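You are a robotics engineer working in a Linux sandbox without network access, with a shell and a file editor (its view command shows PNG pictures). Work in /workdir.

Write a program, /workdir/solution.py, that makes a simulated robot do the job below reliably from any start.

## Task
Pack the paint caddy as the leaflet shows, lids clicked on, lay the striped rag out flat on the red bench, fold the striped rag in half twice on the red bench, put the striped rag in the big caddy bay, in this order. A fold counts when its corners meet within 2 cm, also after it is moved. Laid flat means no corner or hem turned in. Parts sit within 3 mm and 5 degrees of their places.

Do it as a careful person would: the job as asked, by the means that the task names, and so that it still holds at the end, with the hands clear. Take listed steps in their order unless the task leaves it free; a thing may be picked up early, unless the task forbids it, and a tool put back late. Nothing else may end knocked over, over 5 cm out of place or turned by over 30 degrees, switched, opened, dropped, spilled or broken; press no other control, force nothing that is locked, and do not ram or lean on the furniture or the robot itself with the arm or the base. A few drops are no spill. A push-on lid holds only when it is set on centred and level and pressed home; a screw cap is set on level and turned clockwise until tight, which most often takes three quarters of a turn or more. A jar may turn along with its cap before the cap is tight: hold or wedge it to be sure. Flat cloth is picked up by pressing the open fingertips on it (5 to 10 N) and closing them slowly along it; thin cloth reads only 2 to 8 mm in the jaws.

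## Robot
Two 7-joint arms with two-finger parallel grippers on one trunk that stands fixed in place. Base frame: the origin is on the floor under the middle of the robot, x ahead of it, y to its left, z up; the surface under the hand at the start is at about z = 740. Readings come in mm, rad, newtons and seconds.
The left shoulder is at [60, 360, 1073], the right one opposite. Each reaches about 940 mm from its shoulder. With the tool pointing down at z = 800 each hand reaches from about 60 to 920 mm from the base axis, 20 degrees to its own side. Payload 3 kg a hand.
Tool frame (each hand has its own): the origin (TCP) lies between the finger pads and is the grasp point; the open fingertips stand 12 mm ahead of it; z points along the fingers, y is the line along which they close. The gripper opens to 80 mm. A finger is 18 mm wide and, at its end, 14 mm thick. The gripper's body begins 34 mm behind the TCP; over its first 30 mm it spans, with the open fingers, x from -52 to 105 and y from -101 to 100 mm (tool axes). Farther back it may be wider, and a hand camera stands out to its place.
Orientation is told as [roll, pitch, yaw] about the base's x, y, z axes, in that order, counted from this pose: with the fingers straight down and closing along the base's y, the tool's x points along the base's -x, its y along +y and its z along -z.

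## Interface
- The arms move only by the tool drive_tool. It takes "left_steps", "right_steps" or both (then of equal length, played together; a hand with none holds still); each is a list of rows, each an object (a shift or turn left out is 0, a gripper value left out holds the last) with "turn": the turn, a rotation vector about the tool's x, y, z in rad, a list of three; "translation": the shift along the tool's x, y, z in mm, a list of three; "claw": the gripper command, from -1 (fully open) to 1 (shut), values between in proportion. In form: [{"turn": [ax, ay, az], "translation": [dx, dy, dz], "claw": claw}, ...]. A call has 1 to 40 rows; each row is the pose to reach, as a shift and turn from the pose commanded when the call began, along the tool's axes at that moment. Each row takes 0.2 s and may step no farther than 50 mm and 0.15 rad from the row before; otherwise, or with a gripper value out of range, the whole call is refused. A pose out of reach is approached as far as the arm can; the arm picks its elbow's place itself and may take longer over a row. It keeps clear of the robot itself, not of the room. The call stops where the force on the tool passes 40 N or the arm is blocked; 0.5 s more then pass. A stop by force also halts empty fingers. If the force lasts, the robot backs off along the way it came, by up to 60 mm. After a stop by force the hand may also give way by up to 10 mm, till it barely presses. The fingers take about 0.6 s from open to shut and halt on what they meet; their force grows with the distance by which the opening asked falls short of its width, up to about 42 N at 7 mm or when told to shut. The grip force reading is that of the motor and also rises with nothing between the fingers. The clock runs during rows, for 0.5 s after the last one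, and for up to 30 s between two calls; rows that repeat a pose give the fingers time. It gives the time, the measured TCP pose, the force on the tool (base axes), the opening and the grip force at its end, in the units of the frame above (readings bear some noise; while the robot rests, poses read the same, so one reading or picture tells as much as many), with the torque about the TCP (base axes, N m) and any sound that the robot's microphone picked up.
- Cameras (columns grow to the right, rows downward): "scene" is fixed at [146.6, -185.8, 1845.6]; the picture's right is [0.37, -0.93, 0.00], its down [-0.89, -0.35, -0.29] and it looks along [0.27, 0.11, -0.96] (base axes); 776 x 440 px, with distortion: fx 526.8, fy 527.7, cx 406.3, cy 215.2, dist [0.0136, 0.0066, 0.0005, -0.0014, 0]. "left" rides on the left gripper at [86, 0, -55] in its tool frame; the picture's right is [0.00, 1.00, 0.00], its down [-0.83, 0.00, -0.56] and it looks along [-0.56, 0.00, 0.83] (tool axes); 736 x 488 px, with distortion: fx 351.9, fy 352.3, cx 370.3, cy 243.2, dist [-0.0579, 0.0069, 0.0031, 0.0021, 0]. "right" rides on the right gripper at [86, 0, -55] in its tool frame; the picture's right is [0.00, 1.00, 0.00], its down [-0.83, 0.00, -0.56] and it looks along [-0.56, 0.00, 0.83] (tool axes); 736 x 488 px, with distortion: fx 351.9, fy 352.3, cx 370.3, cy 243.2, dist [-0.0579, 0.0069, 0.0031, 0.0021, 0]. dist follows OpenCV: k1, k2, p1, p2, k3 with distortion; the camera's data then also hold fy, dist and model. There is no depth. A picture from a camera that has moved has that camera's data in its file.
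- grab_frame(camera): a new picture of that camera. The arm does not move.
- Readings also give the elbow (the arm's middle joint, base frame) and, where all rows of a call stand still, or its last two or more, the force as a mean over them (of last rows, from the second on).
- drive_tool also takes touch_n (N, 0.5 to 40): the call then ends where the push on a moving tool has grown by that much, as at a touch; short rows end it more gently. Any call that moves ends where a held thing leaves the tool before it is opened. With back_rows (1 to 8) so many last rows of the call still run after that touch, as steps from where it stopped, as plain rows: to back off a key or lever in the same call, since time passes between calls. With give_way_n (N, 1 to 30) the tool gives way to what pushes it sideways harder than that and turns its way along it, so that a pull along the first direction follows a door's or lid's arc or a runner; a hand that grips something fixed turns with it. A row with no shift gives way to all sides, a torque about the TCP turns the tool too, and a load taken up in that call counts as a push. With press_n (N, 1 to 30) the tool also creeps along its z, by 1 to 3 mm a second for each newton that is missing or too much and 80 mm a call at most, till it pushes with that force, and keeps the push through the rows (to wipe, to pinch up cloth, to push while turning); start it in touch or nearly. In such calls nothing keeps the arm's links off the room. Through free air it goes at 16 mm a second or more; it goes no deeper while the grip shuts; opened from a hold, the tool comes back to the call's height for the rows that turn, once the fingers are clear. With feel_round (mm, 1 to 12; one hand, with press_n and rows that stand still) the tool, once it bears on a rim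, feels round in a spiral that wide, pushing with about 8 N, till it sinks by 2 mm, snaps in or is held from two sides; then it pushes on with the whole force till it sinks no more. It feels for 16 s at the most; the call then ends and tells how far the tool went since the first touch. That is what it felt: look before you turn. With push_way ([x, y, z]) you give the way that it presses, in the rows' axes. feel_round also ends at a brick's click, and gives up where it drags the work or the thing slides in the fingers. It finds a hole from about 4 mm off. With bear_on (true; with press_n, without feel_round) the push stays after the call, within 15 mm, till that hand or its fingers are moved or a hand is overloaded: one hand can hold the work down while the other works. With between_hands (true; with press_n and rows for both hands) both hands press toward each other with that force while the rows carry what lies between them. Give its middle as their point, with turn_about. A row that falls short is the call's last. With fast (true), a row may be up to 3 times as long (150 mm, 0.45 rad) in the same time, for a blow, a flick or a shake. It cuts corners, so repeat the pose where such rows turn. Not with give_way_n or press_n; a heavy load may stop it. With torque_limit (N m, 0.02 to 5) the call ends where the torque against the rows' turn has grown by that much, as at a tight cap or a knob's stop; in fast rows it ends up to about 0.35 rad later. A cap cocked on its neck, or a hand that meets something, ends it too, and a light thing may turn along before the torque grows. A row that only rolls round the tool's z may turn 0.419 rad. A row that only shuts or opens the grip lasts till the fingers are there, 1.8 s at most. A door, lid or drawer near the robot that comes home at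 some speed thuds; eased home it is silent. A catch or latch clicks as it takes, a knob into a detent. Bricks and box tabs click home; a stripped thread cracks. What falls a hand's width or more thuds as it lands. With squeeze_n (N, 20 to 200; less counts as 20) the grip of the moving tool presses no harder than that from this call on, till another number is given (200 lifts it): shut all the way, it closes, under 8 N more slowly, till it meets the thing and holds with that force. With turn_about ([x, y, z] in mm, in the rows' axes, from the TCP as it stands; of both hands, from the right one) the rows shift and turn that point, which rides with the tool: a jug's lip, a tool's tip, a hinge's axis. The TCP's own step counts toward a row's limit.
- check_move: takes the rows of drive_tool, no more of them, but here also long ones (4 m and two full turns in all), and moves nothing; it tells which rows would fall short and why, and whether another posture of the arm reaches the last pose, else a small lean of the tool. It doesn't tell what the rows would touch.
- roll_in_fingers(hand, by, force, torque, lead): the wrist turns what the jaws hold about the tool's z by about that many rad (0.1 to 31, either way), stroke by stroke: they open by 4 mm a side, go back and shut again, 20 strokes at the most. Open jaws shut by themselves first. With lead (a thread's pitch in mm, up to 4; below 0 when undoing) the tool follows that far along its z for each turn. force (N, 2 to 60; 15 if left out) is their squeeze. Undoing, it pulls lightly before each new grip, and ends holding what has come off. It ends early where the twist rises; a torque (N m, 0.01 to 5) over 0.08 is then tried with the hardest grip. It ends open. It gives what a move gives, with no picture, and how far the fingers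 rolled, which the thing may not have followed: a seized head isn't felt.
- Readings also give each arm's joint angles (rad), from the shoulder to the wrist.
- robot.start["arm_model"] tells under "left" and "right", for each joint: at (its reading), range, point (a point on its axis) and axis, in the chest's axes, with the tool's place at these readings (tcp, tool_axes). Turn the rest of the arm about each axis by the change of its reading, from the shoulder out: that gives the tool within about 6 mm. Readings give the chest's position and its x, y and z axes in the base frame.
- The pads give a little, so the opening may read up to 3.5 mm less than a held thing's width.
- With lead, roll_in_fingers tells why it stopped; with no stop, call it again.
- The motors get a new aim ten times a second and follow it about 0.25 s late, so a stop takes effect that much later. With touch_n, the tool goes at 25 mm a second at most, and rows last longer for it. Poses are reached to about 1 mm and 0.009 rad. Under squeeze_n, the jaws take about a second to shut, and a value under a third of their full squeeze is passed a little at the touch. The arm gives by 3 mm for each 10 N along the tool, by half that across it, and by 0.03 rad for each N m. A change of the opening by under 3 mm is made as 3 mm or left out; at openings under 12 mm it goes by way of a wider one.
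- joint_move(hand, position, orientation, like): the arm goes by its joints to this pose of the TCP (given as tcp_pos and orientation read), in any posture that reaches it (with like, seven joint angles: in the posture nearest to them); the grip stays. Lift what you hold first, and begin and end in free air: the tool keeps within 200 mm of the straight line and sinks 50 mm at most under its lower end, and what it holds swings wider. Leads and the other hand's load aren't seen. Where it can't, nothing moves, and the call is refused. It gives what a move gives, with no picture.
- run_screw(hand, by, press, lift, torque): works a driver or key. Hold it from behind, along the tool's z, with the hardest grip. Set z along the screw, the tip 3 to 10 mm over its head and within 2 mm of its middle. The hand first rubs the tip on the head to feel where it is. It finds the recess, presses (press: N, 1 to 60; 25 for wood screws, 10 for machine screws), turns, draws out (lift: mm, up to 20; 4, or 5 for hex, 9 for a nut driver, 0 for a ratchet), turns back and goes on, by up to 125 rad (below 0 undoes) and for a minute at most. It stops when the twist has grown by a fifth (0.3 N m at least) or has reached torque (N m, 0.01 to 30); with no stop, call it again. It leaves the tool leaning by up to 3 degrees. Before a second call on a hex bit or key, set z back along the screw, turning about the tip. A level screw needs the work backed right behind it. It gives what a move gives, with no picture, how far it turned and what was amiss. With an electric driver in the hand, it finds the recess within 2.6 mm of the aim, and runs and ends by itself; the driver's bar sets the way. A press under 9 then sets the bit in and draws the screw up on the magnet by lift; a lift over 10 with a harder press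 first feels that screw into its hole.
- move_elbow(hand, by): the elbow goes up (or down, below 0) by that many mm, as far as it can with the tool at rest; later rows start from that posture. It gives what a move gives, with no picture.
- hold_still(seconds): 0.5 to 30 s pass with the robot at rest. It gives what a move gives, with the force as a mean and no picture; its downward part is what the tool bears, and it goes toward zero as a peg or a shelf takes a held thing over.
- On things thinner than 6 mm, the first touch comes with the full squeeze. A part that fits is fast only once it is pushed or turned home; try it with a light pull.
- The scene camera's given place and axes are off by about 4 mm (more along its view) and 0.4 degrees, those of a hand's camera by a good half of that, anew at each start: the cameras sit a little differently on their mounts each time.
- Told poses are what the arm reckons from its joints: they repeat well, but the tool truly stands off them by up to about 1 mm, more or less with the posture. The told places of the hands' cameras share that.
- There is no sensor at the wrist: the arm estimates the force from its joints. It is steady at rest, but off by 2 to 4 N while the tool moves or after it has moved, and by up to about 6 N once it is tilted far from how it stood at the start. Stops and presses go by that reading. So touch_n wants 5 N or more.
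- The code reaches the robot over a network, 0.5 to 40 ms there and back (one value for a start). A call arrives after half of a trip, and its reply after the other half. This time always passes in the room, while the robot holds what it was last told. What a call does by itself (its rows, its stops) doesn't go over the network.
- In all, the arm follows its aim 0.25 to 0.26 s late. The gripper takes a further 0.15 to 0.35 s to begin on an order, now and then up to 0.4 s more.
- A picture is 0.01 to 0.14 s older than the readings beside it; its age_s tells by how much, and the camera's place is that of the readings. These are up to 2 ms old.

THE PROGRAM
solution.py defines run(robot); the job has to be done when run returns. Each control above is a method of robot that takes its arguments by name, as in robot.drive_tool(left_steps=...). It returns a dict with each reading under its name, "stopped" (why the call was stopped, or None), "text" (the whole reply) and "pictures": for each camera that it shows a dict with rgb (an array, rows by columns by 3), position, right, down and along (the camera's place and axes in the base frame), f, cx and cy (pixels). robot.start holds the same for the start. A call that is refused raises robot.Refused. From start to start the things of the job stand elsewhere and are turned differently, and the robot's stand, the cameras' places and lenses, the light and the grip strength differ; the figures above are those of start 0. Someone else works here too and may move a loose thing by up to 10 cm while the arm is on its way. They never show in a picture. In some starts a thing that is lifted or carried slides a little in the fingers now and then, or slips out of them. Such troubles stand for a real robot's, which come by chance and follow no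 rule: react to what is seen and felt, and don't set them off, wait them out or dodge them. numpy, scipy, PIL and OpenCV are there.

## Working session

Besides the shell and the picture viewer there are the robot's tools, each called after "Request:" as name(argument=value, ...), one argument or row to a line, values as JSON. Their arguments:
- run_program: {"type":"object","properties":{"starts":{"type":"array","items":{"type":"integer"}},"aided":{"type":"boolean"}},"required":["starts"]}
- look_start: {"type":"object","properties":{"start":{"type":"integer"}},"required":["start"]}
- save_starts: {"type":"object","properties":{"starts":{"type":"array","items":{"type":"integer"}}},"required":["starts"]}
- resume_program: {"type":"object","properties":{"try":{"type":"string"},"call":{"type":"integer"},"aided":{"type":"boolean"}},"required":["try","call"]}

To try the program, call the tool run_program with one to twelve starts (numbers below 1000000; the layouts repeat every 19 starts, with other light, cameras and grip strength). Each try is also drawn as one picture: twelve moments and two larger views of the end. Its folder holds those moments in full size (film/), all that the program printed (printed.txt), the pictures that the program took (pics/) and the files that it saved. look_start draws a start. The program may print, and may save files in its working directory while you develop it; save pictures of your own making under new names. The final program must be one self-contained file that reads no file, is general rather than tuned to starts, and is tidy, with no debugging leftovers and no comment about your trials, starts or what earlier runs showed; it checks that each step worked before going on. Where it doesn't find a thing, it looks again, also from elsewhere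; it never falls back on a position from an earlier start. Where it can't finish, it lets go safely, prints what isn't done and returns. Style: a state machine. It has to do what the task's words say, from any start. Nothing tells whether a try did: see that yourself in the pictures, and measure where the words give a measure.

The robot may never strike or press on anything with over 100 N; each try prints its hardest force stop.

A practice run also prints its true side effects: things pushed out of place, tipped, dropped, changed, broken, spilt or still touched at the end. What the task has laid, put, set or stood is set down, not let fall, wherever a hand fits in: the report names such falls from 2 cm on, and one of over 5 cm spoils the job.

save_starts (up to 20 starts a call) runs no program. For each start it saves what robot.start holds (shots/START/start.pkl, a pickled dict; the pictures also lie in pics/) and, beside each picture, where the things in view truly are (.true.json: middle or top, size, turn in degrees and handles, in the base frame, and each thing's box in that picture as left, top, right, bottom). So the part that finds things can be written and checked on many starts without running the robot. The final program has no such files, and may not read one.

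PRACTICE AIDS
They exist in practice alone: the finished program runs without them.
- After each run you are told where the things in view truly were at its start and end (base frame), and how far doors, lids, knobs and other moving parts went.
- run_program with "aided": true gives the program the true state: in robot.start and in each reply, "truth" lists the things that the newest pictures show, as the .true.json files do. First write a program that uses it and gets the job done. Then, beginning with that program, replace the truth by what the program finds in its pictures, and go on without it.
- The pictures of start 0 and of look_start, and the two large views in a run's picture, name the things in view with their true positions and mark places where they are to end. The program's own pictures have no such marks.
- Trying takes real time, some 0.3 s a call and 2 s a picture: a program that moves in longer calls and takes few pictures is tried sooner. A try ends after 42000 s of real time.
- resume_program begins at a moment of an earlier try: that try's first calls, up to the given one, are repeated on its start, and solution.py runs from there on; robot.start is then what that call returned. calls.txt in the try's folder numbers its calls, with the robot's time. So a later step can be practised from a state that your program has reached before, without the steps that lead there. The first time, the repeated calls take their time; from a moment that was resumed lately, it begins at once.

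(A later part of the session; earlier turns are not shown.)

```bash
cd /workdir; cat parts/20_sight.py
```

```text
# ---------------------------------------------------------------- pictures

BENCH_Z = 740.0
UNKNOWN, BENCH, RED, WOOD, WHITE, ORANGE, YELLOW, BLUE, GREEN, HIDDEN = range(10)
PAINTS = {"green": GREEN, "blue": BLUE, "yellow": YELLOW, "orange": ORANGE}
BENCH_COLOUR = np.array([1.575, 1.0, 0.91])
CAMERA_PLACE = np.array([86.0, 0.0, -55.0])
CAMERA_AXES = np.array([[0, 1, 0], [-0.8266, 0, -0.5628], [-0.5628, 0, 0.8266]])


def votes(good, bad=-1.0):
    """Score for each class of pixel: 1 for the good ones, 0 where nothing can be seen."""
    table = np.full(HIDDEN + 1, bad, np.float32)
    table[list(good)] = 1.0
    table[HIDDEN] = 0.0
    return table


def white_balance(rgb):
    """Gains that take a camera's colour cast out, from a picture that shows mostly the bench."""
    colours = cv2.blur(np.asarray(rgb, np.float32) / 255, (5, 5))
    hue, saturation, _ = cv2.split(cv2.cvtColor(colours, cv2.COLOR_RGB2HSV))
    reddish = ((hue > 335) | (hue < 18)) & (saturation > 0.25)
    if reddish.mean() < 0.1:
        return np.ones(3)
    gains = BENCH_COLOUR / np.median(colours[reddish], axis=0)
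    return np.clip(gains / gains[1], 0.8, 1.25)


class View:
    """A picture of a hand's camera with its geometry, each pixel classed by its colour."""

    def __init__(self, picture, opening, mount, gains):
        self.smooth = cv2.GaussianBlur((np.asarray(picture["rgb"]) * gains / 255).astype(np.float32), (0, 0), 0.8)
        u, _, vt = np.linalg.svd(np.array([picture[k] for k in ("right", "down", "along")], float))
        self.told = np.array(picture["position"], float), u @ vt
        self.lens = np.array([[picture["f"], 0, picture["cx"]],
                              [0, picture.get("fy", picture["f"]), picture["cy"]], [0, 0, 1.0]])
        self.distortion = np.array(picture.get("dist", np.zeros(5)), float)
        self.remount(mount)
        self.classes = self._classify()
        self._hide_fingers(opening)

    def remount(self, mount):
        """Correct the told pose by a shift and a turn of the camera on its mount."""
        place, axes = self.told
        self.place = place + mount[:3] @ axes
        self.axes = turned(mount[3:]) @ axes

    def _classify(self):
        hue, saturation, value = cv2.split(cv2.cvtColor(self.smooth, cv2.COLOR_RGB2HSV))
        hue = (hue + 60) % 360 - 60
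        reddish = (hue > -25) & (hue < 15) & (saturation > 0.2)
        bench_hue, bench_saturation = 9.0, 0.43
        if reddish.mean() > 0.08:
            bench_hue, bench_saturation = np.median(hue[reddish]), np.median(saturation[reddish])
        warm = np.clip(bench_hue + 5.5, 12.5, 17.0)
        classes = np.full(hue.shape, UNKNOWN, np.uint8)
        classes[(hue > -25) & (hue <= warm + 3)] = BENCH
        classes[(hue > -25) & (hue <= warm) & (saturation > min(bench_saturation + 0.1, 0.56))] = RED
        classes[(hue > 26) & (hue < 62)] = WOOD
        classes[(hue > warm) & (hue < 29) & (saturation > 0.4)] = ORANGE
        classes[(hue > 38) & (hue < 68) & (saturation > np.clip(0.47 - 0.012 * (hue - 42), 0.33, 1))] = YELLOW
        classes[saturation < 0.2] = WHITE
        classes[(hue >= 68) & (hue < 170) & (saturation > 0.13)] = GREEN
        classes[(hue > 190) & (hue < 245) & (saturation > 0.2)] = BLUE
        classes[value < 0.09] = UNKNOWN
        return classes

    def _hide_fingers(self, opening):
        pad = [(-2, 14), (16, 14), (16, -10), (-2, -10)]
        shank = [(3, -8), (16, 14), (29, -34), (29, -45), (8, -45)]
        for side in (-1, 1):
            for outline in (pad, shank):
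                points = np.array([(x, side * (opening / 2 + y), z) for y, z in outline for x in (-12, 12)])
                pixels = self._pixels((points - CAMERA_PLACE) @ CAMERA_AXES.T)
                hull = cv2.convexHull(pixels.round().astype(np.int32))
                cv2.fillConvexPoly(self.classes, hull, HIDDEN)
                cv2.polylines(self.classes, [hull], True, HIDDEN, 10)

    def hide(self, points):
        """Leave out of account the part of the picture that these points span."""
        cv2.fillConvexPoly(self.classes, cv2.convexHull(self.project(points).round().astype(np.int32)), HIDDEN)

    def _pixels(self, local):
        depth = np.maximum(local[..., 2], np.linalg.norm(local[..., :2], axis=-1) / 3 + 1e-6)
        x, y = local[..., 0] / depth, local[..., 1] / depth
        k1, k2, p1, p2, k3 = self.distortion
        r2 = x * x + y * y
        gain = 1 + r2 * (k1 + r2 * (k2 + r2 * k3))
        bent = np.stack([x * gain + 2 * p1 * x * y + p2 * (r2 + 2 * x * x),
                         y * gain + 2 * p2 * x * y + p1 * (r2 + 2 * y * y)], -1)
        return bent * np.diag(self.lens)[:2] + self.lens[:2, 2]

    def project(self, points):
        return self._pixels((np.asarray(points, float) - self.place) @ self.axes.T)

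    def rays(self, pixels):
        pixels = np.asarray(pixels, float).reshape(-1, 1, 2)
        flat = cv2.undistortPoints(pixels, self.lens, self.distortion).reshape(-1, 2)
        return np.column_stack([flat, np.ones(len(flat))]) @ self.axes

    def onto(self, pixels, z):
        """Where the rays of these pixels pass the height z."""
        rays = self.rays(pixels)
        return self.place + rays * ((z - self.place[2]) / rays[:, 2])[:, None]

    def classes_at(self, points):
        column, row = np.moveaxis(self.project(points).round().astype(int), -1, 0)
        rows, columns = self.classes.shape
        inside = (column >= 0) & (column < columns) & (row >= 0) & (row < rows)
        found = self.classes[row.clip(0, rows - 1), column.clip(0, columns - 1)]
        return np.where(inside, found, HIDDEN).astype(np.uint8)

    def colours_at(self, points):
        """Colours at a two-dimensional array of points."""
        return cv2.remap(self.smooth, self.project(points).astype(np.float32), None, cv2.INTER_LINEAR)

    def edges_near(self, points, normals, reach):
        """The sharpest change of colour along the normal of each point, and whether there is one."""
        offsets = np.linspace(-reach, reach, 25)
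        lines = points[:, None] + normals[:, None] * offsets[:, None]
        colours = np.log(self.colours_at(lines) + 0.03)
        slope = np.linalg.norm(ndimage.gaussian_filter1d(colours, 1.2, axis=1, order=1, mode="nearest"), axis=2)
        peak = slope.argmax(axis=1).clip(1, len(offsets) - 2)
        before, top, after = (slope[np.arange(len(points)), peak + k] for k in (-1, 0, 1))
        found = (self.classes_at(lines) != HIDDEN).all(axis=1) & (peak > 2) & (peak < len(offsets) - 3)
        found &= top / (offsets[1] - offsets[0]) > 0.05
        fine = peak + 0.5 * (after - before) / np.maximum(2 * top - before - after, 1e-6)
        return points + normals * np.interp(fine, np.arange(len(offsets)), offsets)[:, None], found


class Grid:
    """Square cells over the bench; the first index runs along x, the second along y."""

    def __init__(self, middle, reach, cell):
        self.cell = cell
        self.half = int(math.ceil(reach / cell))
        self.origin = np.asarray(middle, float)[:2] - self.half * cell
        self.xy = self.origin + cell * np.moveaxis(np.indices((2 * self.half + 1,) * 2), 0, -1)

    def level(self, z):
        return np.dstack([self.xy, np.full(self.xy.shape[:2], float(z))])

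    def read(self, cells, xy):
        index = np.round((np.asarray(xy)[..., :2] - self.origin) / self.cell).astype(int)
        index = index.clip(0, 2 * self.half)
        return cells[index[..., 0], index[..., 1]]


def placed(pose, points):
    """Points of a thing's own frame in the base frame, for its pose (x, y, yaw)."""
    points = np.array(points, float)
    cos, sin = heading(pose[2])
    points[..., :2] = points[..., :2] @ np.array([[cos, sin], [-sin, cos]]) + pose[:2]
    return points


def within(pose, points):
    """Points of the base frame in the frame of a thing at this pose (x, y, yaw)."""
    points = np.array(points, float)
    points[..., :2] -= pose[:2]
    return placed(np.array([0.0, 0.0, -pose[2]]), points)


def patch(x0, x1, y0, y1, nx, ny):
    return np.array([(x, y) for x in np.linspace(x0, x1, nx) for y in np.linspace(y0, y1, ny)])


def border(half_x, half_y, count):
    return np.vstack([patch(-half_x, half_x, -half_y, half_y, *n) for n in ((count, 2), (2, count))])


def match_pattern(views, pattern, z, middle, reach, yaws, cell):
    """Best pose (x, y, yaw) of a flat pattern of (points, votes, weight), and its score up to 1."""
    margin = int(max(np.linalg.norm(points, axis=1).max() for points, _, _ in pattern) / cell) + 2
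    grid = Grid(middle, reach + margin * cell, cell)
    seen = np.array([view.classes_at(grid.level(z)) for view in views])
    shown = np.maximum((seen != HIDDEN).sum(axis=0), 1).astype(np.float32)
    size = len(shown) - 2 * margin
    whole = sum(weight for _, _, weight in pattern)
    layers = [table[seen].sum(axis=0) / shown * (weight / whole / len(points)) for points, table, weight in pattern]
    best = None, -1e9
    for yaw in yaws:
        total = np.zeros((size, size), np.float32)
        for (points, _, _), layer in zip(pattern, layers):
            for i, j in np.round(placed(np.array([0, 0, yaw]), points) / cell).astype(int) + margin:
                total += layer[i:i + size, j:j + size]
        total = cv2.GaussianBlur(total, (0, 0), 0.7)
        i, j = np.unravel_index(total.argmax(), total.shape)
        if total[i, j] > best[1]:
            best = np.array([*grid.xy[i + margin, j + margin], yaw]), float(total[i, j])
    return best


def find_pattern(views, pattern, z, middle, reach):
    """Search for a flat pattern at any turn, first coarsely, then finely."""
    pose, _ = match_pattern(views, pattern, z, middle, reach, np.radians(np.arange(-180, 180, 4)), 4.0)
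    return match_pattern(views, pattern, z, pose, 8, pose[2] + np.radians(np.arange(-4, 4.1, 0.5)), 1.0)


def climb(score, start, steps, rounds):
    """Maximise a score by pattern search, halving the steps each round."""
    best, top = np.array(start, float), score(np.array(start, float))
    steps = np.array(steps, float)
    for _ in range(rounds):
        for _ in range(12):
            before = top
            for step in steps:
                for trial in (best + step, best - step):
                    value = score(trial)
                    if value > top:
                        best, top = trial, value
                        break
            if top == before:
                break
        steps /= 2
    return best, top


# ---------------------------------------------------------------- caddy and brush
# The caddy's frame: x runs along the holes toward the orange one, y toward the big bay.

CADDY_HALF = np.array([142.0, 167.0])
CADDY_TOP, CADDY_FLOOR, SLOT_FLOOR = BENCH_Z + 36, BENCH_Z + 6, BENCH_Z + 20
HOLES = {"green": (-102.0, -75.0), "blue": (-34.0, -75.0), "yellow": (34.0, -75.0), "orange": (102.0, -75.0)}
SLOT_MIDDLE = np.array([0.0, -138.0])
BAY_MIDDLE, BAY_HALF = np.array([0.0, 69.0]), np.array([136.0, 92.0])
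NOT_WOOD = votes((BENCH, RED, WHITE, BLUE, UNKNOWN))
CADDY_PATTERN = [(patch(x - 19, x + 19, -42, -32, 5, 2), votes([PAINTS[paint]]), 1.0)
                 for paint, (x, _) in HOLES.items()]
CADDY_PATTERN += [(border(139, 164, 12), votes([WOOD]), 3.0), (border(147, 172, 12), NOT_WOOD, 1.5),
                  (patch(-68, 68, -40, -28, 3, 2), votes([WOOD]), 1.0)]

# The brush's frame: x runs toward the bristles.
BRUSH_THICK = 16.0
BRUSH_SIDE = np.array([(-104, 7.0), (-70, 9.7), (-18, 6.8), (25, 18.5), (104, 19.0)])


def along_brush(x0, x1, count, offset):
    xs = np.linspace(x0, x1, count)
    ys = np.interp(xs, *BRUSH_SIDE.T) + offset
    return np.vstack([np.column_stack([xs, ys]), np.column_stack([xs, -ys])])


BRUSH_PATTERN = [(along_brush(-100, 22, 16, -3), votes([RED]), 3.0),
                 (along_brush(-100, 10, 10, 6), votes((BENCH, WOOD, WHITE, UNKNOWN)), 1.0),
                 (patch(28, 55, -16, 16, 4, 4), votes([WHITE]), 2.0),
                 (patch(62, 98, -16, 16, 4, 4), votes((WOOD, YELLOW)), 2.0),
                 (along_brush(28, 56, 3, 4), votes((BENCH, RED, WOOD, ORANGE, UNKNOWN)), 0.5)]


def edge_line(start, end, z, gap):
    """Rows of (x, y, z, normal x, normal y) along a straight edge."""
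    start, end = np.array(start, float), np.array(end, float)
    count = max(int(norm(end - start) / gap), 1)
    along = unit(end - start)
    return [(*(start + (end - start) * (k + 0.5) / count), z, along[1], -along[0]) for k in range(count)]


def edge_box(x0, x1, y0, y1, z, gap):
    corners = [(x0, y0), (x1, y0), (x1, y1), (x0, y1)]
    return [row for k in range(4) for row in edge_line(corners[k - 1], corners[k], z, gap)]


def caddy_edges():
    rows = edge_box(-142, 142, -167, 167, CADDY_TOP, 9) + edge_box(-136, 136, -23, 161, CADDY_TOP, 12)
    rows += edge_box(-136, 136, -161, -115, CADDY_TOP, 12)
    for x, y in HOLES.values():
        rows += edge_box(x - 22, x + 22, -44.5, -29.5, CADDY_TOP, 5)
        rows += [(*((x, y) + 27.2 * heading(a)), CADDY_TOP, *heading(a)) for a in np.arange(24) * math.pi / 12]
    return np.array(rows)


def brush_edges():
    """Edges of the brush, their heights counted from its middle."""
    rows = edge_line((25, -15), (25, 15), 6.5, 2.5) + edge_line((58, -15), (58, 15), 8.0, 2.5)
    for side in (np.array([1, 1]), np.array([1, -1])):
        for start, end in zip(BRUSH_SIDE, BRUSH_SIDE[1:]):
            rows += edge_line(start * side, end * side, 5.0, 6)
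    return np.array(rows)


CADDY_EDGES, BRUSH_EDGES = caddy_edges(), brush_edges()


def trace_edges(view, pose, edges, reach, blockers=()):
    """The model's edge points that show in a picture, and the pixels where they show."""
    normals = placed(np.array([0, 0, pose[2]]), np.column_stack([edges[:, 3:], np.zeros(len(edges))]))
    points, usable = view.edges_near(placed(pose, edges[:, :3]), normals, reach)
    for thing in blockers:
        usable &= ~thing.covers(view.place, points - view.place, 4.0)
    return edges[usable], view.project(points[usable])


def edge_errors(view, pose, edges, pixels):
    if not len(edges):
        return np.zeros(0)
    seen = within(pose, view.onto(pixels, edges[:, 2]))
    return ((seen[:, :2] - edges[:, :2]) * edges[:, 3:]).sum(axis=1)


def fit_edges(view, pose, edges, blockers=()):
    """Refine a pose (x, y, yaw) on edges; also tells how many points bear it out along x and y."""
    start = pose
    for reach in (3.5, 2.5):
        found, pixels = trace_edges(view, pose, edges, reach, blockers)
        pose = least_squares(
            lambda p: np.concatenate([edge_errors(view, p, found, pixels), (p - start) * (0.1, 0.1, 10)]),
            pose, loss="soft_l1" if reach > 3 else "cauchy", f_scale=0.4, x_scale=(1, 1, 0.01)).x
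    agreeing = found[abs(edge_errors(view, pose, found, pixels)) < 0.8]
    return pose, (agreeing[:, 3:] ** 2).sum(axis=0), len(agreeing) / max(len(found), 1)


def calibrate(views, pose):
    """How a camera truly sits on its mount, and the caddy's pose, from several views of the caddy."""
    def errors(values):
        parts = [values[3:6] / 4, values[6:] / 0.01]
        for view, (found, pixels) in zip(views, traces):
            view.remount(values[3:])
            parts.append(edge_errors(view, values[:3], found, pixels))
        return np.concatenate(parts)

    values = np.concatenate([pose, np.zeros(6)])
    yaws = pose[2] + np.radians(np.arange(-2, 2.1, 0.5))
    guesses = [match_pattern([view], CADDY_PATTERN, CADDY_TOP, pose, 14, yaws, 1.0)[0] for view in views]
    guesses = [fit_edges(view, guess, CADDY_EDGES)[0] for view, guess in zip(views, guesses)]
    for reach, loss in ((3.5, "soft_l1"), (3.0, "cauchy"), (2.5, "cauchy")):
        traces = [trace_edges(view, guess, CADDY_EDGES, reach) for view, guess in zip(views, guesses)]
        values = least_squares(errors, values, loss=loss, f_scale=0.4,
                               x_scale=(1, 1, 0.01, 1, 1, 1, 0.005, 0.005, 0.005)).x
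        left = errors(values)[6:]
        guesses = [values[:3]] * len(views)
    return values[3:], values[:3], float(np.mean(abs(left) < 0.8)) if len(left) > 200 else 0.0


# ---------------------------------------------------------------- pots and lids

SIZES = {"pot": (26.0, 62.0), "lid": (29.0, 15.0)}
POT_BAND = (-19.0, 16.5)
GLARED = {GREEN: [WHITE], BLUE: [WHITE], YELLOW: [WHITE, WOOD], ORANGE: [WHITE, UNKNOWN]}
TINTED = {GREEN: [], BLUE: [], YELLOW: [WOOD, UNKNOWN], ORANGE: [WOOD, UNKNOWN]}
BLANK, PAINTED, GLOSSY, PLAIN, RING = range(5)


class Thing:
    """A pot, lid or brush: its middle, and its axes as columns (z is up when it stands)."""

    def __init__(self, kind, paint, middle, axes=np.eye(3)):
        self.kind, self.paint = kind, paint
        self.middle, self.axes = np.array(middle, float), axes

    @property
    def name(self):
        return self.kind, self.paint

    @property
    def tilt(self):
        return math.acos(np.clip(self.axes[2, 2], -1, 1))

    def moved(self, shift, turn=np.zeros(3)):
        return Thing(self.kind, self.paint, self.middle + shift, turned(turn) @ self.axes)

    def carried(self, place, axes):
        """The thing, given in a tool's frame, in the base frame."""
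        return Thing(self.kind, self.paint, place + axes @ self.middle, axes @ self.axes)

    def held(self, place, axes):
        """The thing in the frame of a tool at this pose."""
        return self.carried(-axes.T @ place, axes.T)

    def _pierce(self, eye, rays, radius):
        """Heights along the axis at which rays enter and leave a tube, and which of them meet it."""
        eye, rays = (eye - self.middle) @ self.axes, rays @ self.axes
        a = rays[:, 0] ** 2 + rays[:, 1] ** 2 + 1e-9
        b = rays[:, :2] @ eye[:2]
        room = b * b - a * (eye[:2] @ eye[:2] - radius ** 2)
        root = np.sqrt(np.maximum(room, 0))
        return eye[2] + rays[:, 2] * (-b - root) / a, eye[2] + rays[:, 2] * (-b + root) / a, room > 0

    def covers(self, eye, rays, grown=0.0):
        radius, height = SIZES[self.kind]
        enter, leave, met = self._pierce(eye, rays, radius + grown)
        half = height / 2 + grown
        return met & (np.minimum(enter, leave) < half) & (np.maximum(enter, leave) > -half)

    def render(self, eye, rays):
        """What each ray should show: a painted side, a glossy top, plain white, or the ring just around."""
        radius, height = SIZES[self.kind]
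        parts = np.where(self.covers(eye, rays, 3.0), RING, BLANK)
        body = self.covers(eye, rays)
        enter = self._pierce(eye, rays, radius)[0]
        parts[body] = PAINTED
        if self.kind == "lid":
            parts[body & (abs(enter) > height / 2)] = GLOSSY
            return parts
        parts[body & (enter > POT_BAND[1])] = PLAIN
        parts[body & (enter < POT_BAND[0])] = BLANK
        enter, leave, met = self._pierce(eye, rays, radius - 2.5)
        mouth = met & (enter > height / 2) & (leave < height / 2)
        parts[mouth] = np.where(leave[mouth] < height / 2 - 7, GLOSSY, BLANK)
        return parts

    def contours(self, eye):
        """Points of its edges as seen from this place, and the edges' directions, in its own frame."""
        radius, height = SIZES[self.kind]
        eye = (eye - self.middle) @ self.axes
        facing, span = bearing(eye), math.acos(min(radius / norm(eye[:2]), 1.0))
        far, near = np.arange(span, 2 * math.pi - span, 0.1), np.arange(0.15 - span, span - 0.15, 0.1)
        if self.kind == "pot":
            arcs = [(radius, height / 2, far), (radius - 2, height / 2, near)]
            arcs += [(radius, z, near) for z in POT_BAND]
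        else:
            arcs = [(radius - 0.5, height / 2, far), (radius, -height / 2, near)]
        rows = [(*(r * heading(facing + a)), z, *heading(facing + a + math.pi / 2), 0)
                for r, z, angles in arcs for a in angles]
        rows += [(*(radius * heading(facing + a)), z, 0, 0, 1) for a in (-span, span) if span > 0.5
                 for z in np.arange(max(2 - height / 2, POT_BAND[0]), height / 2 - 1, 2.5)]
        return np.array(rows)[:, :3], np.array(rows)[:, 3:]

    def snapped(self, view, freedoms, above=-np.inf):
        """The pose that these (shift, turn) freedoms give on a picture's edges, and the share that agree."""
        freedoms = np.array(freedoms)

        def posed(amounts):
            return self.moved(*np.split(amounts @ freedoms, 2))

        def errors(amounts):
            thing = posed(amounts)
            gaps = ((thing.middle + local @ thing.axes.T - seen) * normals).sum(axis=1)
            return np.concatenate([gaps[found], 0.3 * amounts])

        amounts = np.zeros(len(freedoms))
        for reach, loss in ((4.5, "soft_l1"), (3.0, "cauchy"), (2.0, "cauchy")):
            thing = posed(amounts)
            local, tangents = thing.contours(view.place)
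            points = thing.middle + local @ thing.axes.T
            normals = np.cross(tangents @ thing.axes.T, points - view.place)
            normals /= np.linalg.norm(normals, axis=1)[:, None]
            seen, found = view.edges_near(points, normals, reach)
            shown = (view.classes_at(points) != HIDDEN) & (points[:, 2] > above)
            found &= shown
            amounts = least_squares(errors, amounts, loss=loss, f_scale=0.4).x
        agreeing = np.sum(abs(errors(amounts)[:found.sum()]) < 0.8)
        return posed(amounts), agreeing / max(shown.sum(), 20)

    def outline(self):
        """Points over its top and rims, to keep clear of."""
        if self.kind == "brush":
            local = [(x, y, BRUSH_THICK / 2) for x, y in along_brush(-104, 104, 18, 0)]
        else:
            radius, height = SIZES[self.kind]
            local = [(*(r * heading(a)), z) for a in np.arange(20) * math.pi / 10
                     for r, z in ((radius, height / 2), (radius / 2, height / 2), (radius, 0), (radius, -height / 2))]
        return self.middle + np.array(local) @ self.axes.T


class Likeness:
    """Compares a pot or lid at trial poses with the pixels around a place in some pictures."""

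    def __init__(self, views, thing, reach, grain):
        self.paint = PAINTS[thing.paint]
        self.table = np.stack([np.zeros(HIDDEN + 1), votes([self.paint]), votes([self.paint]), votes([WHITE]),
                               -0.5 * votes([self.paint], 0.0)])
        self.table[GLOSSY, GLARED[self.paint]] = -0.1
        self.table[PLAIN, TINTED[self.paint]] = 0.5
        self.table[PAINTED, WOOD] = 0.0 if self.paint == YELLOW else -1.0
        self.samples = []
        for view in views:
            sight = unit(thing.middle - view.place)
            across = unit(np.cross(sight, view.axes[1]))
            offsets = Grid((0, 0), reach, grain).xy.reshape(-1, 2)
            offsets = offsets[np.linalg.norm(offsets, axis=1) <= reach]
            points = thing.middle + offsets @ np.array([across, np.cross(sight, across)])
            self.samples.append((view.place, points - view.place, view.classes_at(points)))

    def score(self, thing):
        return sum(self.table[thing.render(eye, rays), seen].sum() for eye, rays, seen in self.samples)

    def fit(self, thing, steps, rounds):
        """The best pose that steps of (shift, turn) lead to, and its score."""
        change, score = climb(lambda c: self.score(thing.moved(c[:3], c[3:])), np.zeros(6), steps, rounds)
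        return thing.moved(change[:3], change[3:]), score

    def quality(self, thing):
        """From 0 to 1: how surely the pictures show this thing at this pose."""
        parts = np.concatenate([thing.render(eye, rays) for eye, rays, _ in self.samples])
        seen = np.concatenate([seen for _, _, seen in self.samples])
        around = np.concatenate([thing.covers(eye, rays, 9.0) & ~thing.covers(eye, rays, 4.0)
                                 for eye, rays, _ in self.samples])

        def share(where, wanted):
            shown = seen[where & (seen != HIDDEN)]
            return float(np.isin(shown, wanted).mean()) if len(shown) > 0.45 * where.sum() else 0.0

        coloured = (parts == PAINTED) | (parts == GLOSSY)
        sure = share(coloured, self.paint)
        glared = share(parts == GLOSSY, GLARED[self.paint]) * np.sum(parts == GLOSSY) / max(coloured.sum(), 1)
        quality = sure + min(0.6 * glared, 4 * sure) - max(share(around, self.paint) - 0.25, 0.0)
        rim = share(parts == PLAIN, [WHITE] + TINTED[self.paint])
        return min(quality, 0.4 + rim) if thing.kind == "pot" else quality


def shifts(step, *directions):
    return [np.concatenate([step * np.asarray(d, float), np.zeros(3)]) for d in directions]


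def turns(step, *directions):
    return [np.concatenate([np.zeros(3), step * np.asarray(d, float)]) for d in directions]


LEVEL = np.eye(3)[:2]


def paint_spots(view, paint, z, middle, reach):
    """Places at the height z where a picture shows a blob of this paint, the likeliest first."""
    grid = Grid(middle, reach + 60, 4.0)
    seen = view.classes_at(grid.level(z))
    mask = (seen == PAINTS[paint]).astype(np.float32)
    blob = cv2.GaussianBlur(mask, (0, 0), 4) - cv2.GaussianBlur(mask, (0, 0), 12)
    ground = cv2.GaussianBlur(np.isin(seen, (BENCH, RED, WOOD)).astype(np.float32), (0, 0), 12)
    peaks = (blob > 0.22) & (blob == ndimage.maximum_filter(blob, 9)) & (ground > 0.15)
    peaks &= np.linalg.norm(grid.xy - middle[:2], axis=2) < reach
    return grid.xy[peaks][np.argsort(-(blob + 0.5 * ground)[peaks])][:5]
```

```bash
cd /workdir; cat parts/30_cell.py; cat parts/90_main.py
```

```text
# ---------------------------------------------------------------- the workplace

class State(enum.Enum):
    SURVEY = enum.auto()
    CHOOSE = enum.auto()
    SEARCH = enum.auto()
    PICK = enum.auto()
    SET_DOWN = enum.auto()
    SEAT_POT = enum.auto()
    FIT_LID = enum.auto()
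    LAY_BRUSH = enum.auto()
    TRIM_BRUSH = enum.auto()
    CHECK_CADDY = enum.auto()
    READ_RAG = enum.auto()
    RECOVER = enum.auto()
    GIVE_UP = enum.auto()
    DONE = enum.auto()


BENCH_HALF = np.array([350.0, 625.0])
BARE = (BENCH, RED)
NOT_BARE = votes(set(range(HIDDEN)) - set(BARE))
BENCH_PATTERN = [(border(*(BENCH_HALF + gap), 30), votes(BARE) if gap < 0 else NOT_BARE, 1.0) for gap in (-14, -4, 4, 14)]
# The leaflet's frame: the origin is the middle of its lower edge, and it leans back along x.
PAPER = votes((WHITE, WOOD))
LEAFLET_PATTERN = [(patch(4, 16, -204, 204, 2, 24), PAPER, 3.0), (patch(60, 180, -200, 200, 3, 10), PAPER, 2.0),
                   (patch(-14, -5, -204, 204, 2, 24), votes(BARE), 3.0),
                   (patch(4, 60, -218, 218, 5, 2), votes(BARE), 1.5)]
LEAFLET_POINTS = np.array([(x, y, BENCH_Z + min(10 + 1.9 * x, 265)) for x, y in patch(0, 195, -210, 210, 14, 22)])
CADDY_POINTS = np.array([at(xy, CADDY_TOP) for xy in np.vstack(
    [border(139, 164, 36), patch(-139, 139, -112, -26, 28, 7)])])
OVERVIEWS = [{"left": ((590, 150, 1190), (0, 0.75, 0)), "right": ((600, -380, 1190), (0, 0.8, 0))},
             {"left": ((570, 360, 1180), (0, 0.4, 0)), "right": ((510, -220, 1180), (0, 0.4, 0))},
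             {"left": ((680, 450, 1130), (-0.3, 0.55, 0)), "right": ((460, -80, 1150), (0.3, 0.6, 0))}]
PARKING = {"left": (np.array([400.0, 680.0, 1000.0]), attitude(0.5)),
           "right": (np.array([560.0, -400.0, 1070.0]), attitude(0.0, 0.35, 0.45))}


class Workplace:
    """The robot, and what it has found out about the bench and the things on it."""

    def __init__(self, robot):
        self.robot = robot
        self.arms = Arms(robot)
        self.mounts, self.gains = {}, {}
        self.bench = self.caddy = self.leaflet = None
        self.things = {}
        self.packed = set()
        self.grid = Grid((620, 0), 760, 4.0)
        self.bare = np.zeros(self.grid.xy.shape[:2], bool)
        self.clutter = np.zeros((0, 3))

    def look(self, hand):
        picture = self.robot.grab_frame(camera=hand)["pictures"][hand]
        if hand not in self.gains:
            self.gains[hand] = white_balance(picture["rgb"])
        return View(picture, self.arms.width(hand), self.mounts.get(hand, np.zeros(6)), self.gains[hand])

    def look_at(self, hand, target, distance, axes):
        """Point the hand's camera at a place from this distance and take a picture."""
        place = target - axes @ (CAMERA_PLACE + distance * CAMERA_AXES[2])
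        outward = unit(at(place - SHOULDER[hand], 0))
        for _ in range(60):
            span = stretch(hand, place, axes)
            if WRIST_NEAR + 15 < span < WRIST_FAR - 10 and clearance(place, axes, JAW, self.obstacles()) > 25:
                break
            place = place + (8 * outward if span <= WRIST_NEAR + 15 else 3 * UP - 8 * outward)
        self.go(hand, place, axes, opening=JAW)
        return self.look(hand)

    def overview(self, number):
        """A picture from each hand, high above the bench."""
        poses = OVERVIEWS[number % len(OVERVIEWS)]
        self.arms.travel({hand: self.way(hand, np.array(place, float), attitude(*turn))
                          for hand, (place, turn) in poses.items()}, opening=JAW)
        return [self.look(hand) for hand in HANDS]

    def goal(self, name):
        """A pot, a lid or the brush where the leaflet shows it."""
        kind, paint = name
        spot, z = {"pot": (HOLES.get(paint), CADDY_FLOOR + 31), "lid": (HOLES.get(paint), CADDY_FLOOR + 60),
                   "brush": (SLOT_MIDDLE, SLOT_FLOOR + BRUSH_THICK / 2)}[kind]
        return Thing(kind, paint, at(placed(self.caddy, spot), z), turned(UP * self.caddy[2]))

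    def ground(self, xy):
        """Height of what a thing at this place stands on."""
        local = within(self.caddy, xy[:2])
        if (abs(local) > CADDY_HALF).any():
            return BENCH_Z
        return CADDY_FLOOR if (abs(local - BAY_MIDDLE) < BAY_HALF).all() else CADDY_TOP

    def on_bench(self, points, margin):
        return (abs(within(self.bench, points)[..., :2]) < BENCH_HALF - margin).all(axis=-1)

    def beside_caddy(self, points):
        """Distance of points from the caddy's sides."""
        return np.linalg.norm(np.maximum(abs(within(self.caddy, points)[..., :2]) - CADDY_HALF, 0), axis=-1)

    def beside_leaflet(self, points):
        local = within(self.leaflet, points)[..., :2] - (100, 0)
        return np.linalg.norm(np.maximum(abs(local) - (100, 210), 0), axis=-1)

    def obstacles(self, without=None):
        parts = [self.clutter, np.array([[0.0, 0.0, 0.0]])]
        parts += [thing.outline() for name, thing in self.things.items() if name != without]
        parts += [self.goal(name).outline() for name in self.packed if name != without]
        parts += [placed(pose, points) for pose, points in ((self.caddy, CADDY_POINTS), (self.leaflet, LEAFLET_POINTS))
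                  if pose is not None]
        return np.vstack(parts)

    def way(self, hand, place, axes, load=None):
        """The lowest route on which the hand and its load pass over everything."""
        points = self.obstacles(load.name if load else None)
        start = self.arms.aim[hand][0]
        floor = BENCH_Z + 60 if norm((place - start)[:2]) > 15 else BENCH_Z
        for height in np.arange(max(min(start[2], place[2]), floor), BENCH_Z + 330, 10).tolist() + [BENCH_Z + 330]:
            route = self.arms.route(hand, place, axes, height)
            poses = [(p + share * (q - p), a @ turned(share * turn_between(a, b)))
                     for (p, a), (q, b) in zip(route, route[1:-1]) for share in (0.0, 0.25, 0.5, 0.75, 1.0)]
            if all(self._passes(*pose, points, load) for pose in poses):
                break
        return route

    @staticmethod
    def _passes(place, axes, points, load):
        points = points[(abs(points - place)[:, :2] < 230).all(axis=1) & (points[:, 2] > place[2] - 130)]
        if load is not None:
            shape = load.carried(place, axes).outline()
            low, high = shape.min(axis=0) - (20, 20, 16), shape.max(axis=0) + (20, 20, 1e3)
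            if low[2] < BENCH_Z + 10 or ((points > low) & (points < high)).all(axis=1).any():
                return False
        return not len(points) or min(clearance(place, axes, gap, points) for gap in (0, JAW)) > 24

    def go(self, hand, place, axes, load=None, opening=None):
        """Take a hand to a pose while the other one gets out of its way."""
        routes = {hand: self.way(hand, place, axes, load)}
        other = OTHER[hand]
        if norm(self.arms.aim[other][0] - PARKING[other][0]) > 20:
            routes[other] = self.way(other, *PARKING[other])
        self.arms.travel(routes, opening={hand: opening})

    def find_furniture(self, views):
        """Find the bench, the caddy and the leaflet, and blank out the last two; true if all are known."""
        if self.bench is None:
            bench, score = match_pattern(views, BENCH_PATTERN, BENCH_Z, (650, 0), 300,
                                         np.radians(np.arange(-16, 16.1, 1)), 4.0)
            if score < 0.2:
                return False
            self.bench = bench
        caddy, score = max((find_pattern([view], CADDY_PATTERN, CADDY_TOP, self.bench, 520) for view in views[1::2]),
                           key=lambda found: found[1])
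        if score < 0.45:
            return False
        self.caddy = caddy
        for view in views:
            view.hide(placed(caddy, [at(xy, z) for xy in border(*CADDY_HALF, 6) for z in (BENCH_Z, CADDY_TOP)]))
        leaflet, score = match_pattern(views, LEAFLET_PATTERN, BENCH_Z, self.bench, 520,
                                       self.bench[2] + np.radians(np.arange(-40, 40.1, 2)), 4.0)
        if score > 0.3 and self.on_bench(placed(leaflet, (100, 0)), 60):
            self.leaflet = leaflet
        for view in views if self.leaflet is not None else ():
            view.hide(placed(self.leaflet, np.vstack([LEAFLET_POINTS, np.minimum(LEAFLET_POINTS, BENCH_Z)])))
        return self.leaflet is not None

    def calibrate_camera(self, hand):
        """Find how the hand's camera sits on its mount by looking at the caddy from several sides."""
        target = at(placed(self.caddy, (-20, -50 if hand == "right" else 20)), CADDY_TOP)
        outward = bearing(target - SHOULDER[hand])
        stands = {"right": ((0.8, 0.35, 330), (0.0, 0.0, 240), (-0.8, 0.35, 300)),
                  "left": ((0.6, 0.0, 400), (0.0, -0.2, 330), (-0.6, 0.0, 400))}[hand]
        views = [self.look_at(hand, target, distance, attitude(outward + yaw, pitch)) for yaw, pitch, distance in stands]
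        mount, caddy, agreement = calibrate(views, self.caddy)
        if agreement < 0.55 or norm(mount[:3]) > 14:
            raise Setback(f"the {hand} camera's pictures of the caddy disagree")
        self.mounts[hand] = mount
        if hand == "right":
            self.caddy = caddy

    def confirm_caddy(self, view, load=None):
        """Refine the caddy's pose in a close picture; false if it is not where it was."""
        blockers = [self.goal(name) for name in self.packed] + ([load] if load else [])
        pose, support, agreement = fit_edges(view, self.caddy, CADDY_EDGES, [b for b in blockers if b.kind in SIZES])
        needed = (0, 21) if load and load.kind == "brush" else (8, 30)
        if (support < needed).any() or agreement < 0.55 or norm((pose - self.caddy)[:2]) > 6:
            return False
        if support[0] > 15:
            self.caddy = pose
        return True

    def map_bench(self, views):
        """Note where the bench is bare, and take whatever else lies on it for a heap of cloth."""
        cells = self.grid.level(BENCH_Z)
        seen = np.array([view.classes_at(cells) for view in views])
        usable = self.on_bench(cells, 8) & (self.beside_caddy(cells) > 6) & (self.beside_leaflet(cells) > 6)
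        self.bare = np.isin(seen, BARE).any(axis=0)
        for thing in self.things.values():
            index = np.round((thing.outline()[:, 1::-1] - self.grid.origin[::-1]) / self.grid.cell).astype(np.int32)
            under = cv2.fillConvexPoly(np.zeros(self.bare.shape, np.uint8), cv2.convexHull(index), 1)
            self.bare |= ndimage.binary_dilation(under, iterations=2)
        heap = ndimage.binary_opening(usable & ~self.bare & (seen != HIDDEN).any(axis=0), iterations=4)
        blobs, count = ndimage.label(heap)
        pale = ndimage.sum_labels((seen == WHITE).any(axis=0), blobs, np.arange(count + 1)) * self.grid.cell ** 2
        heap &= pale[blobs] > 4000
        depth = ndimage.distance_transform_edt(heap) * self.grid.cell
        self.clutter = np.dstack([self.grid.xy, BENCH_Z + np.minimum(8 + 1.6 * depth, 65)])[::2, ::2][heap[::2, ::2]]
        self.bare = usable & ~heap & (seen != HIDDEN).any(axis=0)

    def retreat(self):
        """Lift both hands clear, and bring an arm whose elbow has swung out back to an easy posture."""
        arms = self.arms
        for hand in sorted(HANDS, key=lambda h: -arms.place(h)[2]):
            place, axes = arms.aim[hand]
            try:
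                if place[2] < BENCH_Z + 170:
                    arms.move(hand, at(place, BENCH_Z + 170))
                cramped = abs(arms.reading[hand + "_joint angles"][2]) > 1.0
            except Setback:
                cramped = arms.place(hand)[2] > BENCH_Z + 120
            if cramped:
                arms.unwind(hand, *PARKING[hand])


def run(robot):
    site = Workplace(robot)
    packer = Packer(site)
    steps = {State.SURVEY: packer.survey, State.CHOOSE: packer.choose, State.SEARCH: packer.search,
             State.PICK: packer.pick, State.SET_DOWN: packer.set_down, State.SEAT_POT: packer.seat_pot,
             State.FIT_LID: packer.fit_lid, State.LAY_BRUSH: packer.lay_brush, State.TRIM_BRUSH: packer.trim_brush,
             State.CHECK_CADDY: packer.check_caddy, State.RECOVER: packer.recover,
             State.READ_RAG: lambda: rag_experiment(site)}
    state, setbacks = State.SURVEY, 0
    while state is not State.DONE and setbacks < 8:
        print("==", state.name, packer.name)
        try:
            state = steps[state]()
        except (Setback, robot.Refused) as trouble:
            print(f"SETBACK {state.name}: {trouble}")
            setbacks += 1
            state = State.RECOVER
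```

```bash
cd /workdir; cat dev/rx.py; cat dev/e4.py; cat dev/build.sh; cat dev/spy.py; cat dev/tail.py; cat dev/last.sh; cat dev/rl.py
```

```text
# ---- rag experiment helpers (dev only)
def dev_site(robot):
    r = robot.hold_still(seconds=0.5); robot.start = r
    site = Workplace(robot); robot.grab_frame(camera='scene')
    site.packed = set(PARTS)
    site.bench = np.array([670., -75, 0]); site.caddy = np.array([515., -349, 0]); site.leaflet = np.array([682., -428, 0])
    site.mounts = {'right': np.array([-2.45, 1.81, 1.15, -3.16e-03, -5.5e-03, -1.19e-03]), 'left': np.array([1.43, .44, 1.94, -3.18e-03, 1.4e-03, -5.04e-03])}
    return site
def corners(site, tag='', cam='scene'):
    site.robot.grab_frame(camera=cam)
    t = site.robot.truth['striped rag']
    c = np.array(t['own_corners'], float)
    print('RAG', tag, c.astype(int).tolist(), {k: v for k, v in t.items() if 'open' in k or 'flat' in k})
    return c
def jaw_axes(hand, xy, closing):
    """fingers down, closing along this bearing"""
    yaws = [wrap(closing - math.pi / 2), wrap(closing + math.pi / 2)]
    return attitude(min(yaws, key=lambda y: abs(wrap(y + SIDE[hand] * 0.6))))
def pinch(site, spots, opening=40, steps=5, force=7, z=758):
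    arms = site.arms
    arms.travel({h: arms.route(h, at(xy, z + 25), ax, 860) for h, (xy, ax) in spots.items()}, opening=opening)
    arms.travel({h: [(at(xy, z), ax)] for h, (xy, ax) in spots.items()}, speed=80)
    arms.jaws(list(spots), [opening] * 3, press_n=force)
    gaps = list(np.linspace(opening, 13, steps)[1:]) + [0] * 4
    arms.play({h: [(arms.aim[h][0] + arms.aim[h][1][:, 0] * 0.3 * ((k + 1) % 2), arms.aim[h][1], g) for k, g in enumerate(gaps)] for h in spots}, press_n=force)
def to(site, speed=240, **poses):
    site.arms.travel({h: [(np.array(p, float), site.arms.aim[h][1]) if len(p) == 3 else (np.array(p[0], float), p[1]) for p in ps] for h, ps in poses.items()}, speed=speed)
def top_view(site, hand='left', xy=(560, 170), tag='', distance=400):
    site.look_at(hand, at(xy, 740), distance, attitude(0, 0.35))
    t = site.robot.truth['striped rag']; c = np.array(t['own_corners'], float)
    print('RAG', tag, c.astype(int).tolist(), np.array(t['corners']).astype(int).tolist(), t['top_z'], t['lies_open'])
    return c
def arc(a, b, height, n=10):
    a, b = np.array(a, float), np.array(b, float)
    return [a + (b - a) * s + UP * height * math.sin(math.pi * s) for s in np.arange(1, n + 1) / n]
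def taut(site, most=60, back=6):
    arms = site.arms
    way = unit(at(arms.aim['left'][0] - arms.aim['right'][0], 0))
    felt = arms.travel({h: [(arms.aim[h][0] + SIDE[h] * way * most / 2, arms.aim[h][1])] for h in HANDS}, speed=12, touch_n=5)
    print('TAUT', felt, norm(arms.place('left') - arms.place('right')))
    return norm(arms.place('left') - arms.place('right')) - back
def pair(site, mid_y, gap, path, speed=150, axes=None):
    arms = site.arms
    arms.travel({h: [(np.array([x, mid_y + SIDE[h] * gap / 2, z]), axes[h] if axes else arms.aim[h][1]) for x, z in path] for h in HANDS}, speed=speed)
def run(robot):
    site = dev_site(robot); arms = site.arms
    c = corners(site, 'flat', 'left')
    mids = {'left': (c[3] + c[2])[:2] / 2, 'right': (c[0] + c[1])[:2] / 2}
    pinch(site, {h: (mids[h] + (0, -45 * SIDE[h]), attitude(-SIDE[h] * math.pi / 2)) for h in HANDS})
    c = corners(site, 'pinched', 'right')
    p = {h: arms.aim[h][0] for h in HANDS}
    to(site, speed=120, **{h: [p[h] + (0, 0, 165)] for h in HANDS})
    corners(site, 'hung', 'right')
    to(site, speed=120, **{h: [p[h] + (40, 0, 160), p[h] + (10, 0, 135), p[h] + (-95, 0, 35), p[h] + (-140, 0, 8)] for h in HANDS})
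    corners(site, 'laid', 'right')
    arms.jaws(HANDS, [40])
    to(site, **{h: [arms.aim[h][0] + UP * 100] for h in HANDS})
    c = top_view(site, 'left', (560, 110), 'folded', 330)
    mid = c[:, :2].mean(0) - (55, 0)
    site.go('right', at(mid, 800), attitude(0))
    pinch(site, {'right': (mid, attitude(0))}, opening=46)
    c = corners(site, 'pinched', 'right')
    p = arms.aim['right'][0]
    to(site, speed=120, right=[p + (0, 0, 240)], left=[((680, 420, 930), attitude(-2.0, -0.7))])
    corners(site, 'hung', 'left')
    to(site, speed=120, right=[p + (0, 40, 235), p + (0, 5, 205), p + (0, -165, 40), p + (0, -205, 10)])
    corners(site, 'laid', 'left')
    arms.jaws(['right'], [46])
    to(site, right=[arms.aim['right'][0] + UP * 100])
    c = top_view(site, 'right', (540, 0), 'twice', 260)
    q = np.array([p[0], p[1] - 205 + 25])
    pinch(site, {'right': (q, attitude(0))}, opening=50, z=764)
    corners(site, 'pinched', 'right')
    p = arms.aim['right'][0]
    to(site, speed=120, right=[p + (0, 50, 120), p + (0, 80, 270)])
    corners(site, 'hung', 'right')
    to(site, speed=150, right=[((630, -295, 1030), attitude(-math.pi / 2)), ((630, -295, 975), attitude(-math.pi / 2))])
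    corners(site, 'dipped', 'right')
    to(site, speed=100, right=[(595, -295, 940), (465, -295, 810), (430, -295, 774)])
    corners(site, 'laid', 'right')
    arms.jaws(['right'], [50])
    to(site, right=[arms.aim['right'][0] + UP * 100])
    c = top_view(site, 'right', (520, -280), 'bay', 300)
#!/bin/bash
cd /workdir; cat parts/*.py dev/spy.py "$@" dev/tail.py > solution.py; python3 -c "import ast;ast.parse(open('/workdir/solution.py').read())" && wc -l solution.py

import pickle as _pk, time as _tm
class Spy:
    def __init__(s, robot):
        s._r = robot; s.start = robot.start; s.Refused = robot.Refused; s.n = 0; s.log = []; s.truth = {}; s.t0=_tm.time()
        s._note(robot.start)
    def _note(s, r):
        for t in r.get('truth') or []: s.truth[t['name']] = t
    def __getattr__(s, name):
        def call(**kw):
            t = _tm.time()
            try: r = getattr(s._r, name)(**kw)
            except s.Refused as e:
                print('  REFUSED', name, e); raise
            s.n += 1; s._note(r)
            d = {k: v for k, v in r.items() if k != 'pictures'}
            d['call'] = name; d['kw'] = kw; d['n'] = s.n
            d['cams'] = {c: {k: v for k, v in p.items() if k != 'rgb'} for c, p in (r.get('pictures') or {}).items()}
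            with open('log.pkl', 'ab') as f: _pk.dump(d, f)
            if name in ('drive_tool', 'joint_move', 'hold_still', 'move_elbow'):
                hs = [h for h in ('left', 'right') if h + '_steps' in kw or kw.get('hand') == h] or ['left', 'right']
                known = ('time', 'left_', 'right_', 'chest', 'left joints', 'right joints')
                extra = [l for l in r['text'].split('\n') if not l.startswith(known)]
                o = {k: v for k, v in kw.items() if not k.endswith('_steps')}
                print(f"  #{s.n} t={r['time']} r={_tm.time()-t:.1f}", *[f"{h[0].upper()}{len(kw.get(h+'_steps',[]))} {r[h+'_tcp_pos']} o{r[h+'_orientation']} F{r[h+'_contact_force']} w{r[h+'_gripper_width']}" for h in hs], o or '', extra or '')
            elif name == 'grab_frame': print(f"  #{s.n} pic {kw['camera']}")
            else: print(f"  #{s.n} {name} {r['text'][:200]}")
            return r
        return call

_run = run
def run(robot):
    spy = Spy(robot)
    try: _run(spy)
    except Exception:
        import traceback; print('CRASH', ' | '.join(l.strip()[:110] for l in traceback.format_exc().splitlines() if l.strip(' ~^'))[-700:])
    print('real', round(_tm.time() - spy.t0)); print(' ' * 3000)
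#!/bin/bash
# last run: compact log + montage of last N hand pictures
cd /workdir; R=$(ls -d runs/* | tail -1); echo $R
dev/lg.sh $R 400 | sed -E "s/ o\[[^]]*\]//g; s/\['stops so far[^']*',?//; s/the force on the tool //; s/; the commanded.*//" | grep -E "${2:-.}" | cut -c1-190
python3 dev/mont.py view/a.png ${3:-3} ${4:-0.7} r $(ls $R/pics/*.png | grep -v scene | sort -t/ -k4 -n | tail -$1)
import pickle,glob,os,sys,json,cv2,numpy as np
def readlog(d):
    L=[]
    with open(d+'/log.pkl','rb') as f:
        while True:
            try: L.append(pickle.load(f))
            except EOFError: break
    prev={}; known={}
    for l in L[::-1]: known.update({t['name']:t for t in l.get('truth') or []})
    for l in L:
        l['fresh']=[t['name'] for t in l.get('truth') or []]
        known.update({t['name']:t for t in l.get('truth') or []}); l['truth']=list(known.values())
    for l in L:
        if 'left_tcp_pos' in l: prev={k:v for k,v in l.items() if k.startswith(('left_','right_','time'))}
        else: l.update(prev)
    pics=sorted([p for p in glob.glob(d+'/pics/*.png') if not os.path.basename(p).startswith('000')],key=lambda p:int(os.path.basename(p).split('_')[0]))
    G=[l for l in L if l['call']=='grab_frame']
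    for l,p in zip(G,pics[len(pics)-len(G):] if len(pics)>=len(G) else pics): l['png']=p
    return L
def getpic(l):
    c=l['kw']['camera']; d=dict(l['cams'][c]); d['rgb']=np.ascontiguousarray(cv2.imread(l['png'])[:,:,::-1]); return d
def tagged(d):
    tags=[l[4:].strip() for l in open(d+'/printed.txt') if l.startswith('PIC')]
    return list(zip(tags,[l for l in readlog(d) if l['call']=='grab_frame']))
def tr(l,n):
    return next((t for t in l.get('truth') or [] if t['name']==n),None)
def states(d):
    """pictures with the state they were taken in"""
    import re
    st={}; cur=''
    for line in open(d+'/printed.txt'):
        if line.startswith('=='): cur=line[3:].strip()
        m=re.match(r'\s+#(\d+) ',line)
        if m: st[int(m.group(1))]=cur
    return [(st.get(l['n'],''),l) for l in readlog(d) if l['call']=='grab_frame']
```

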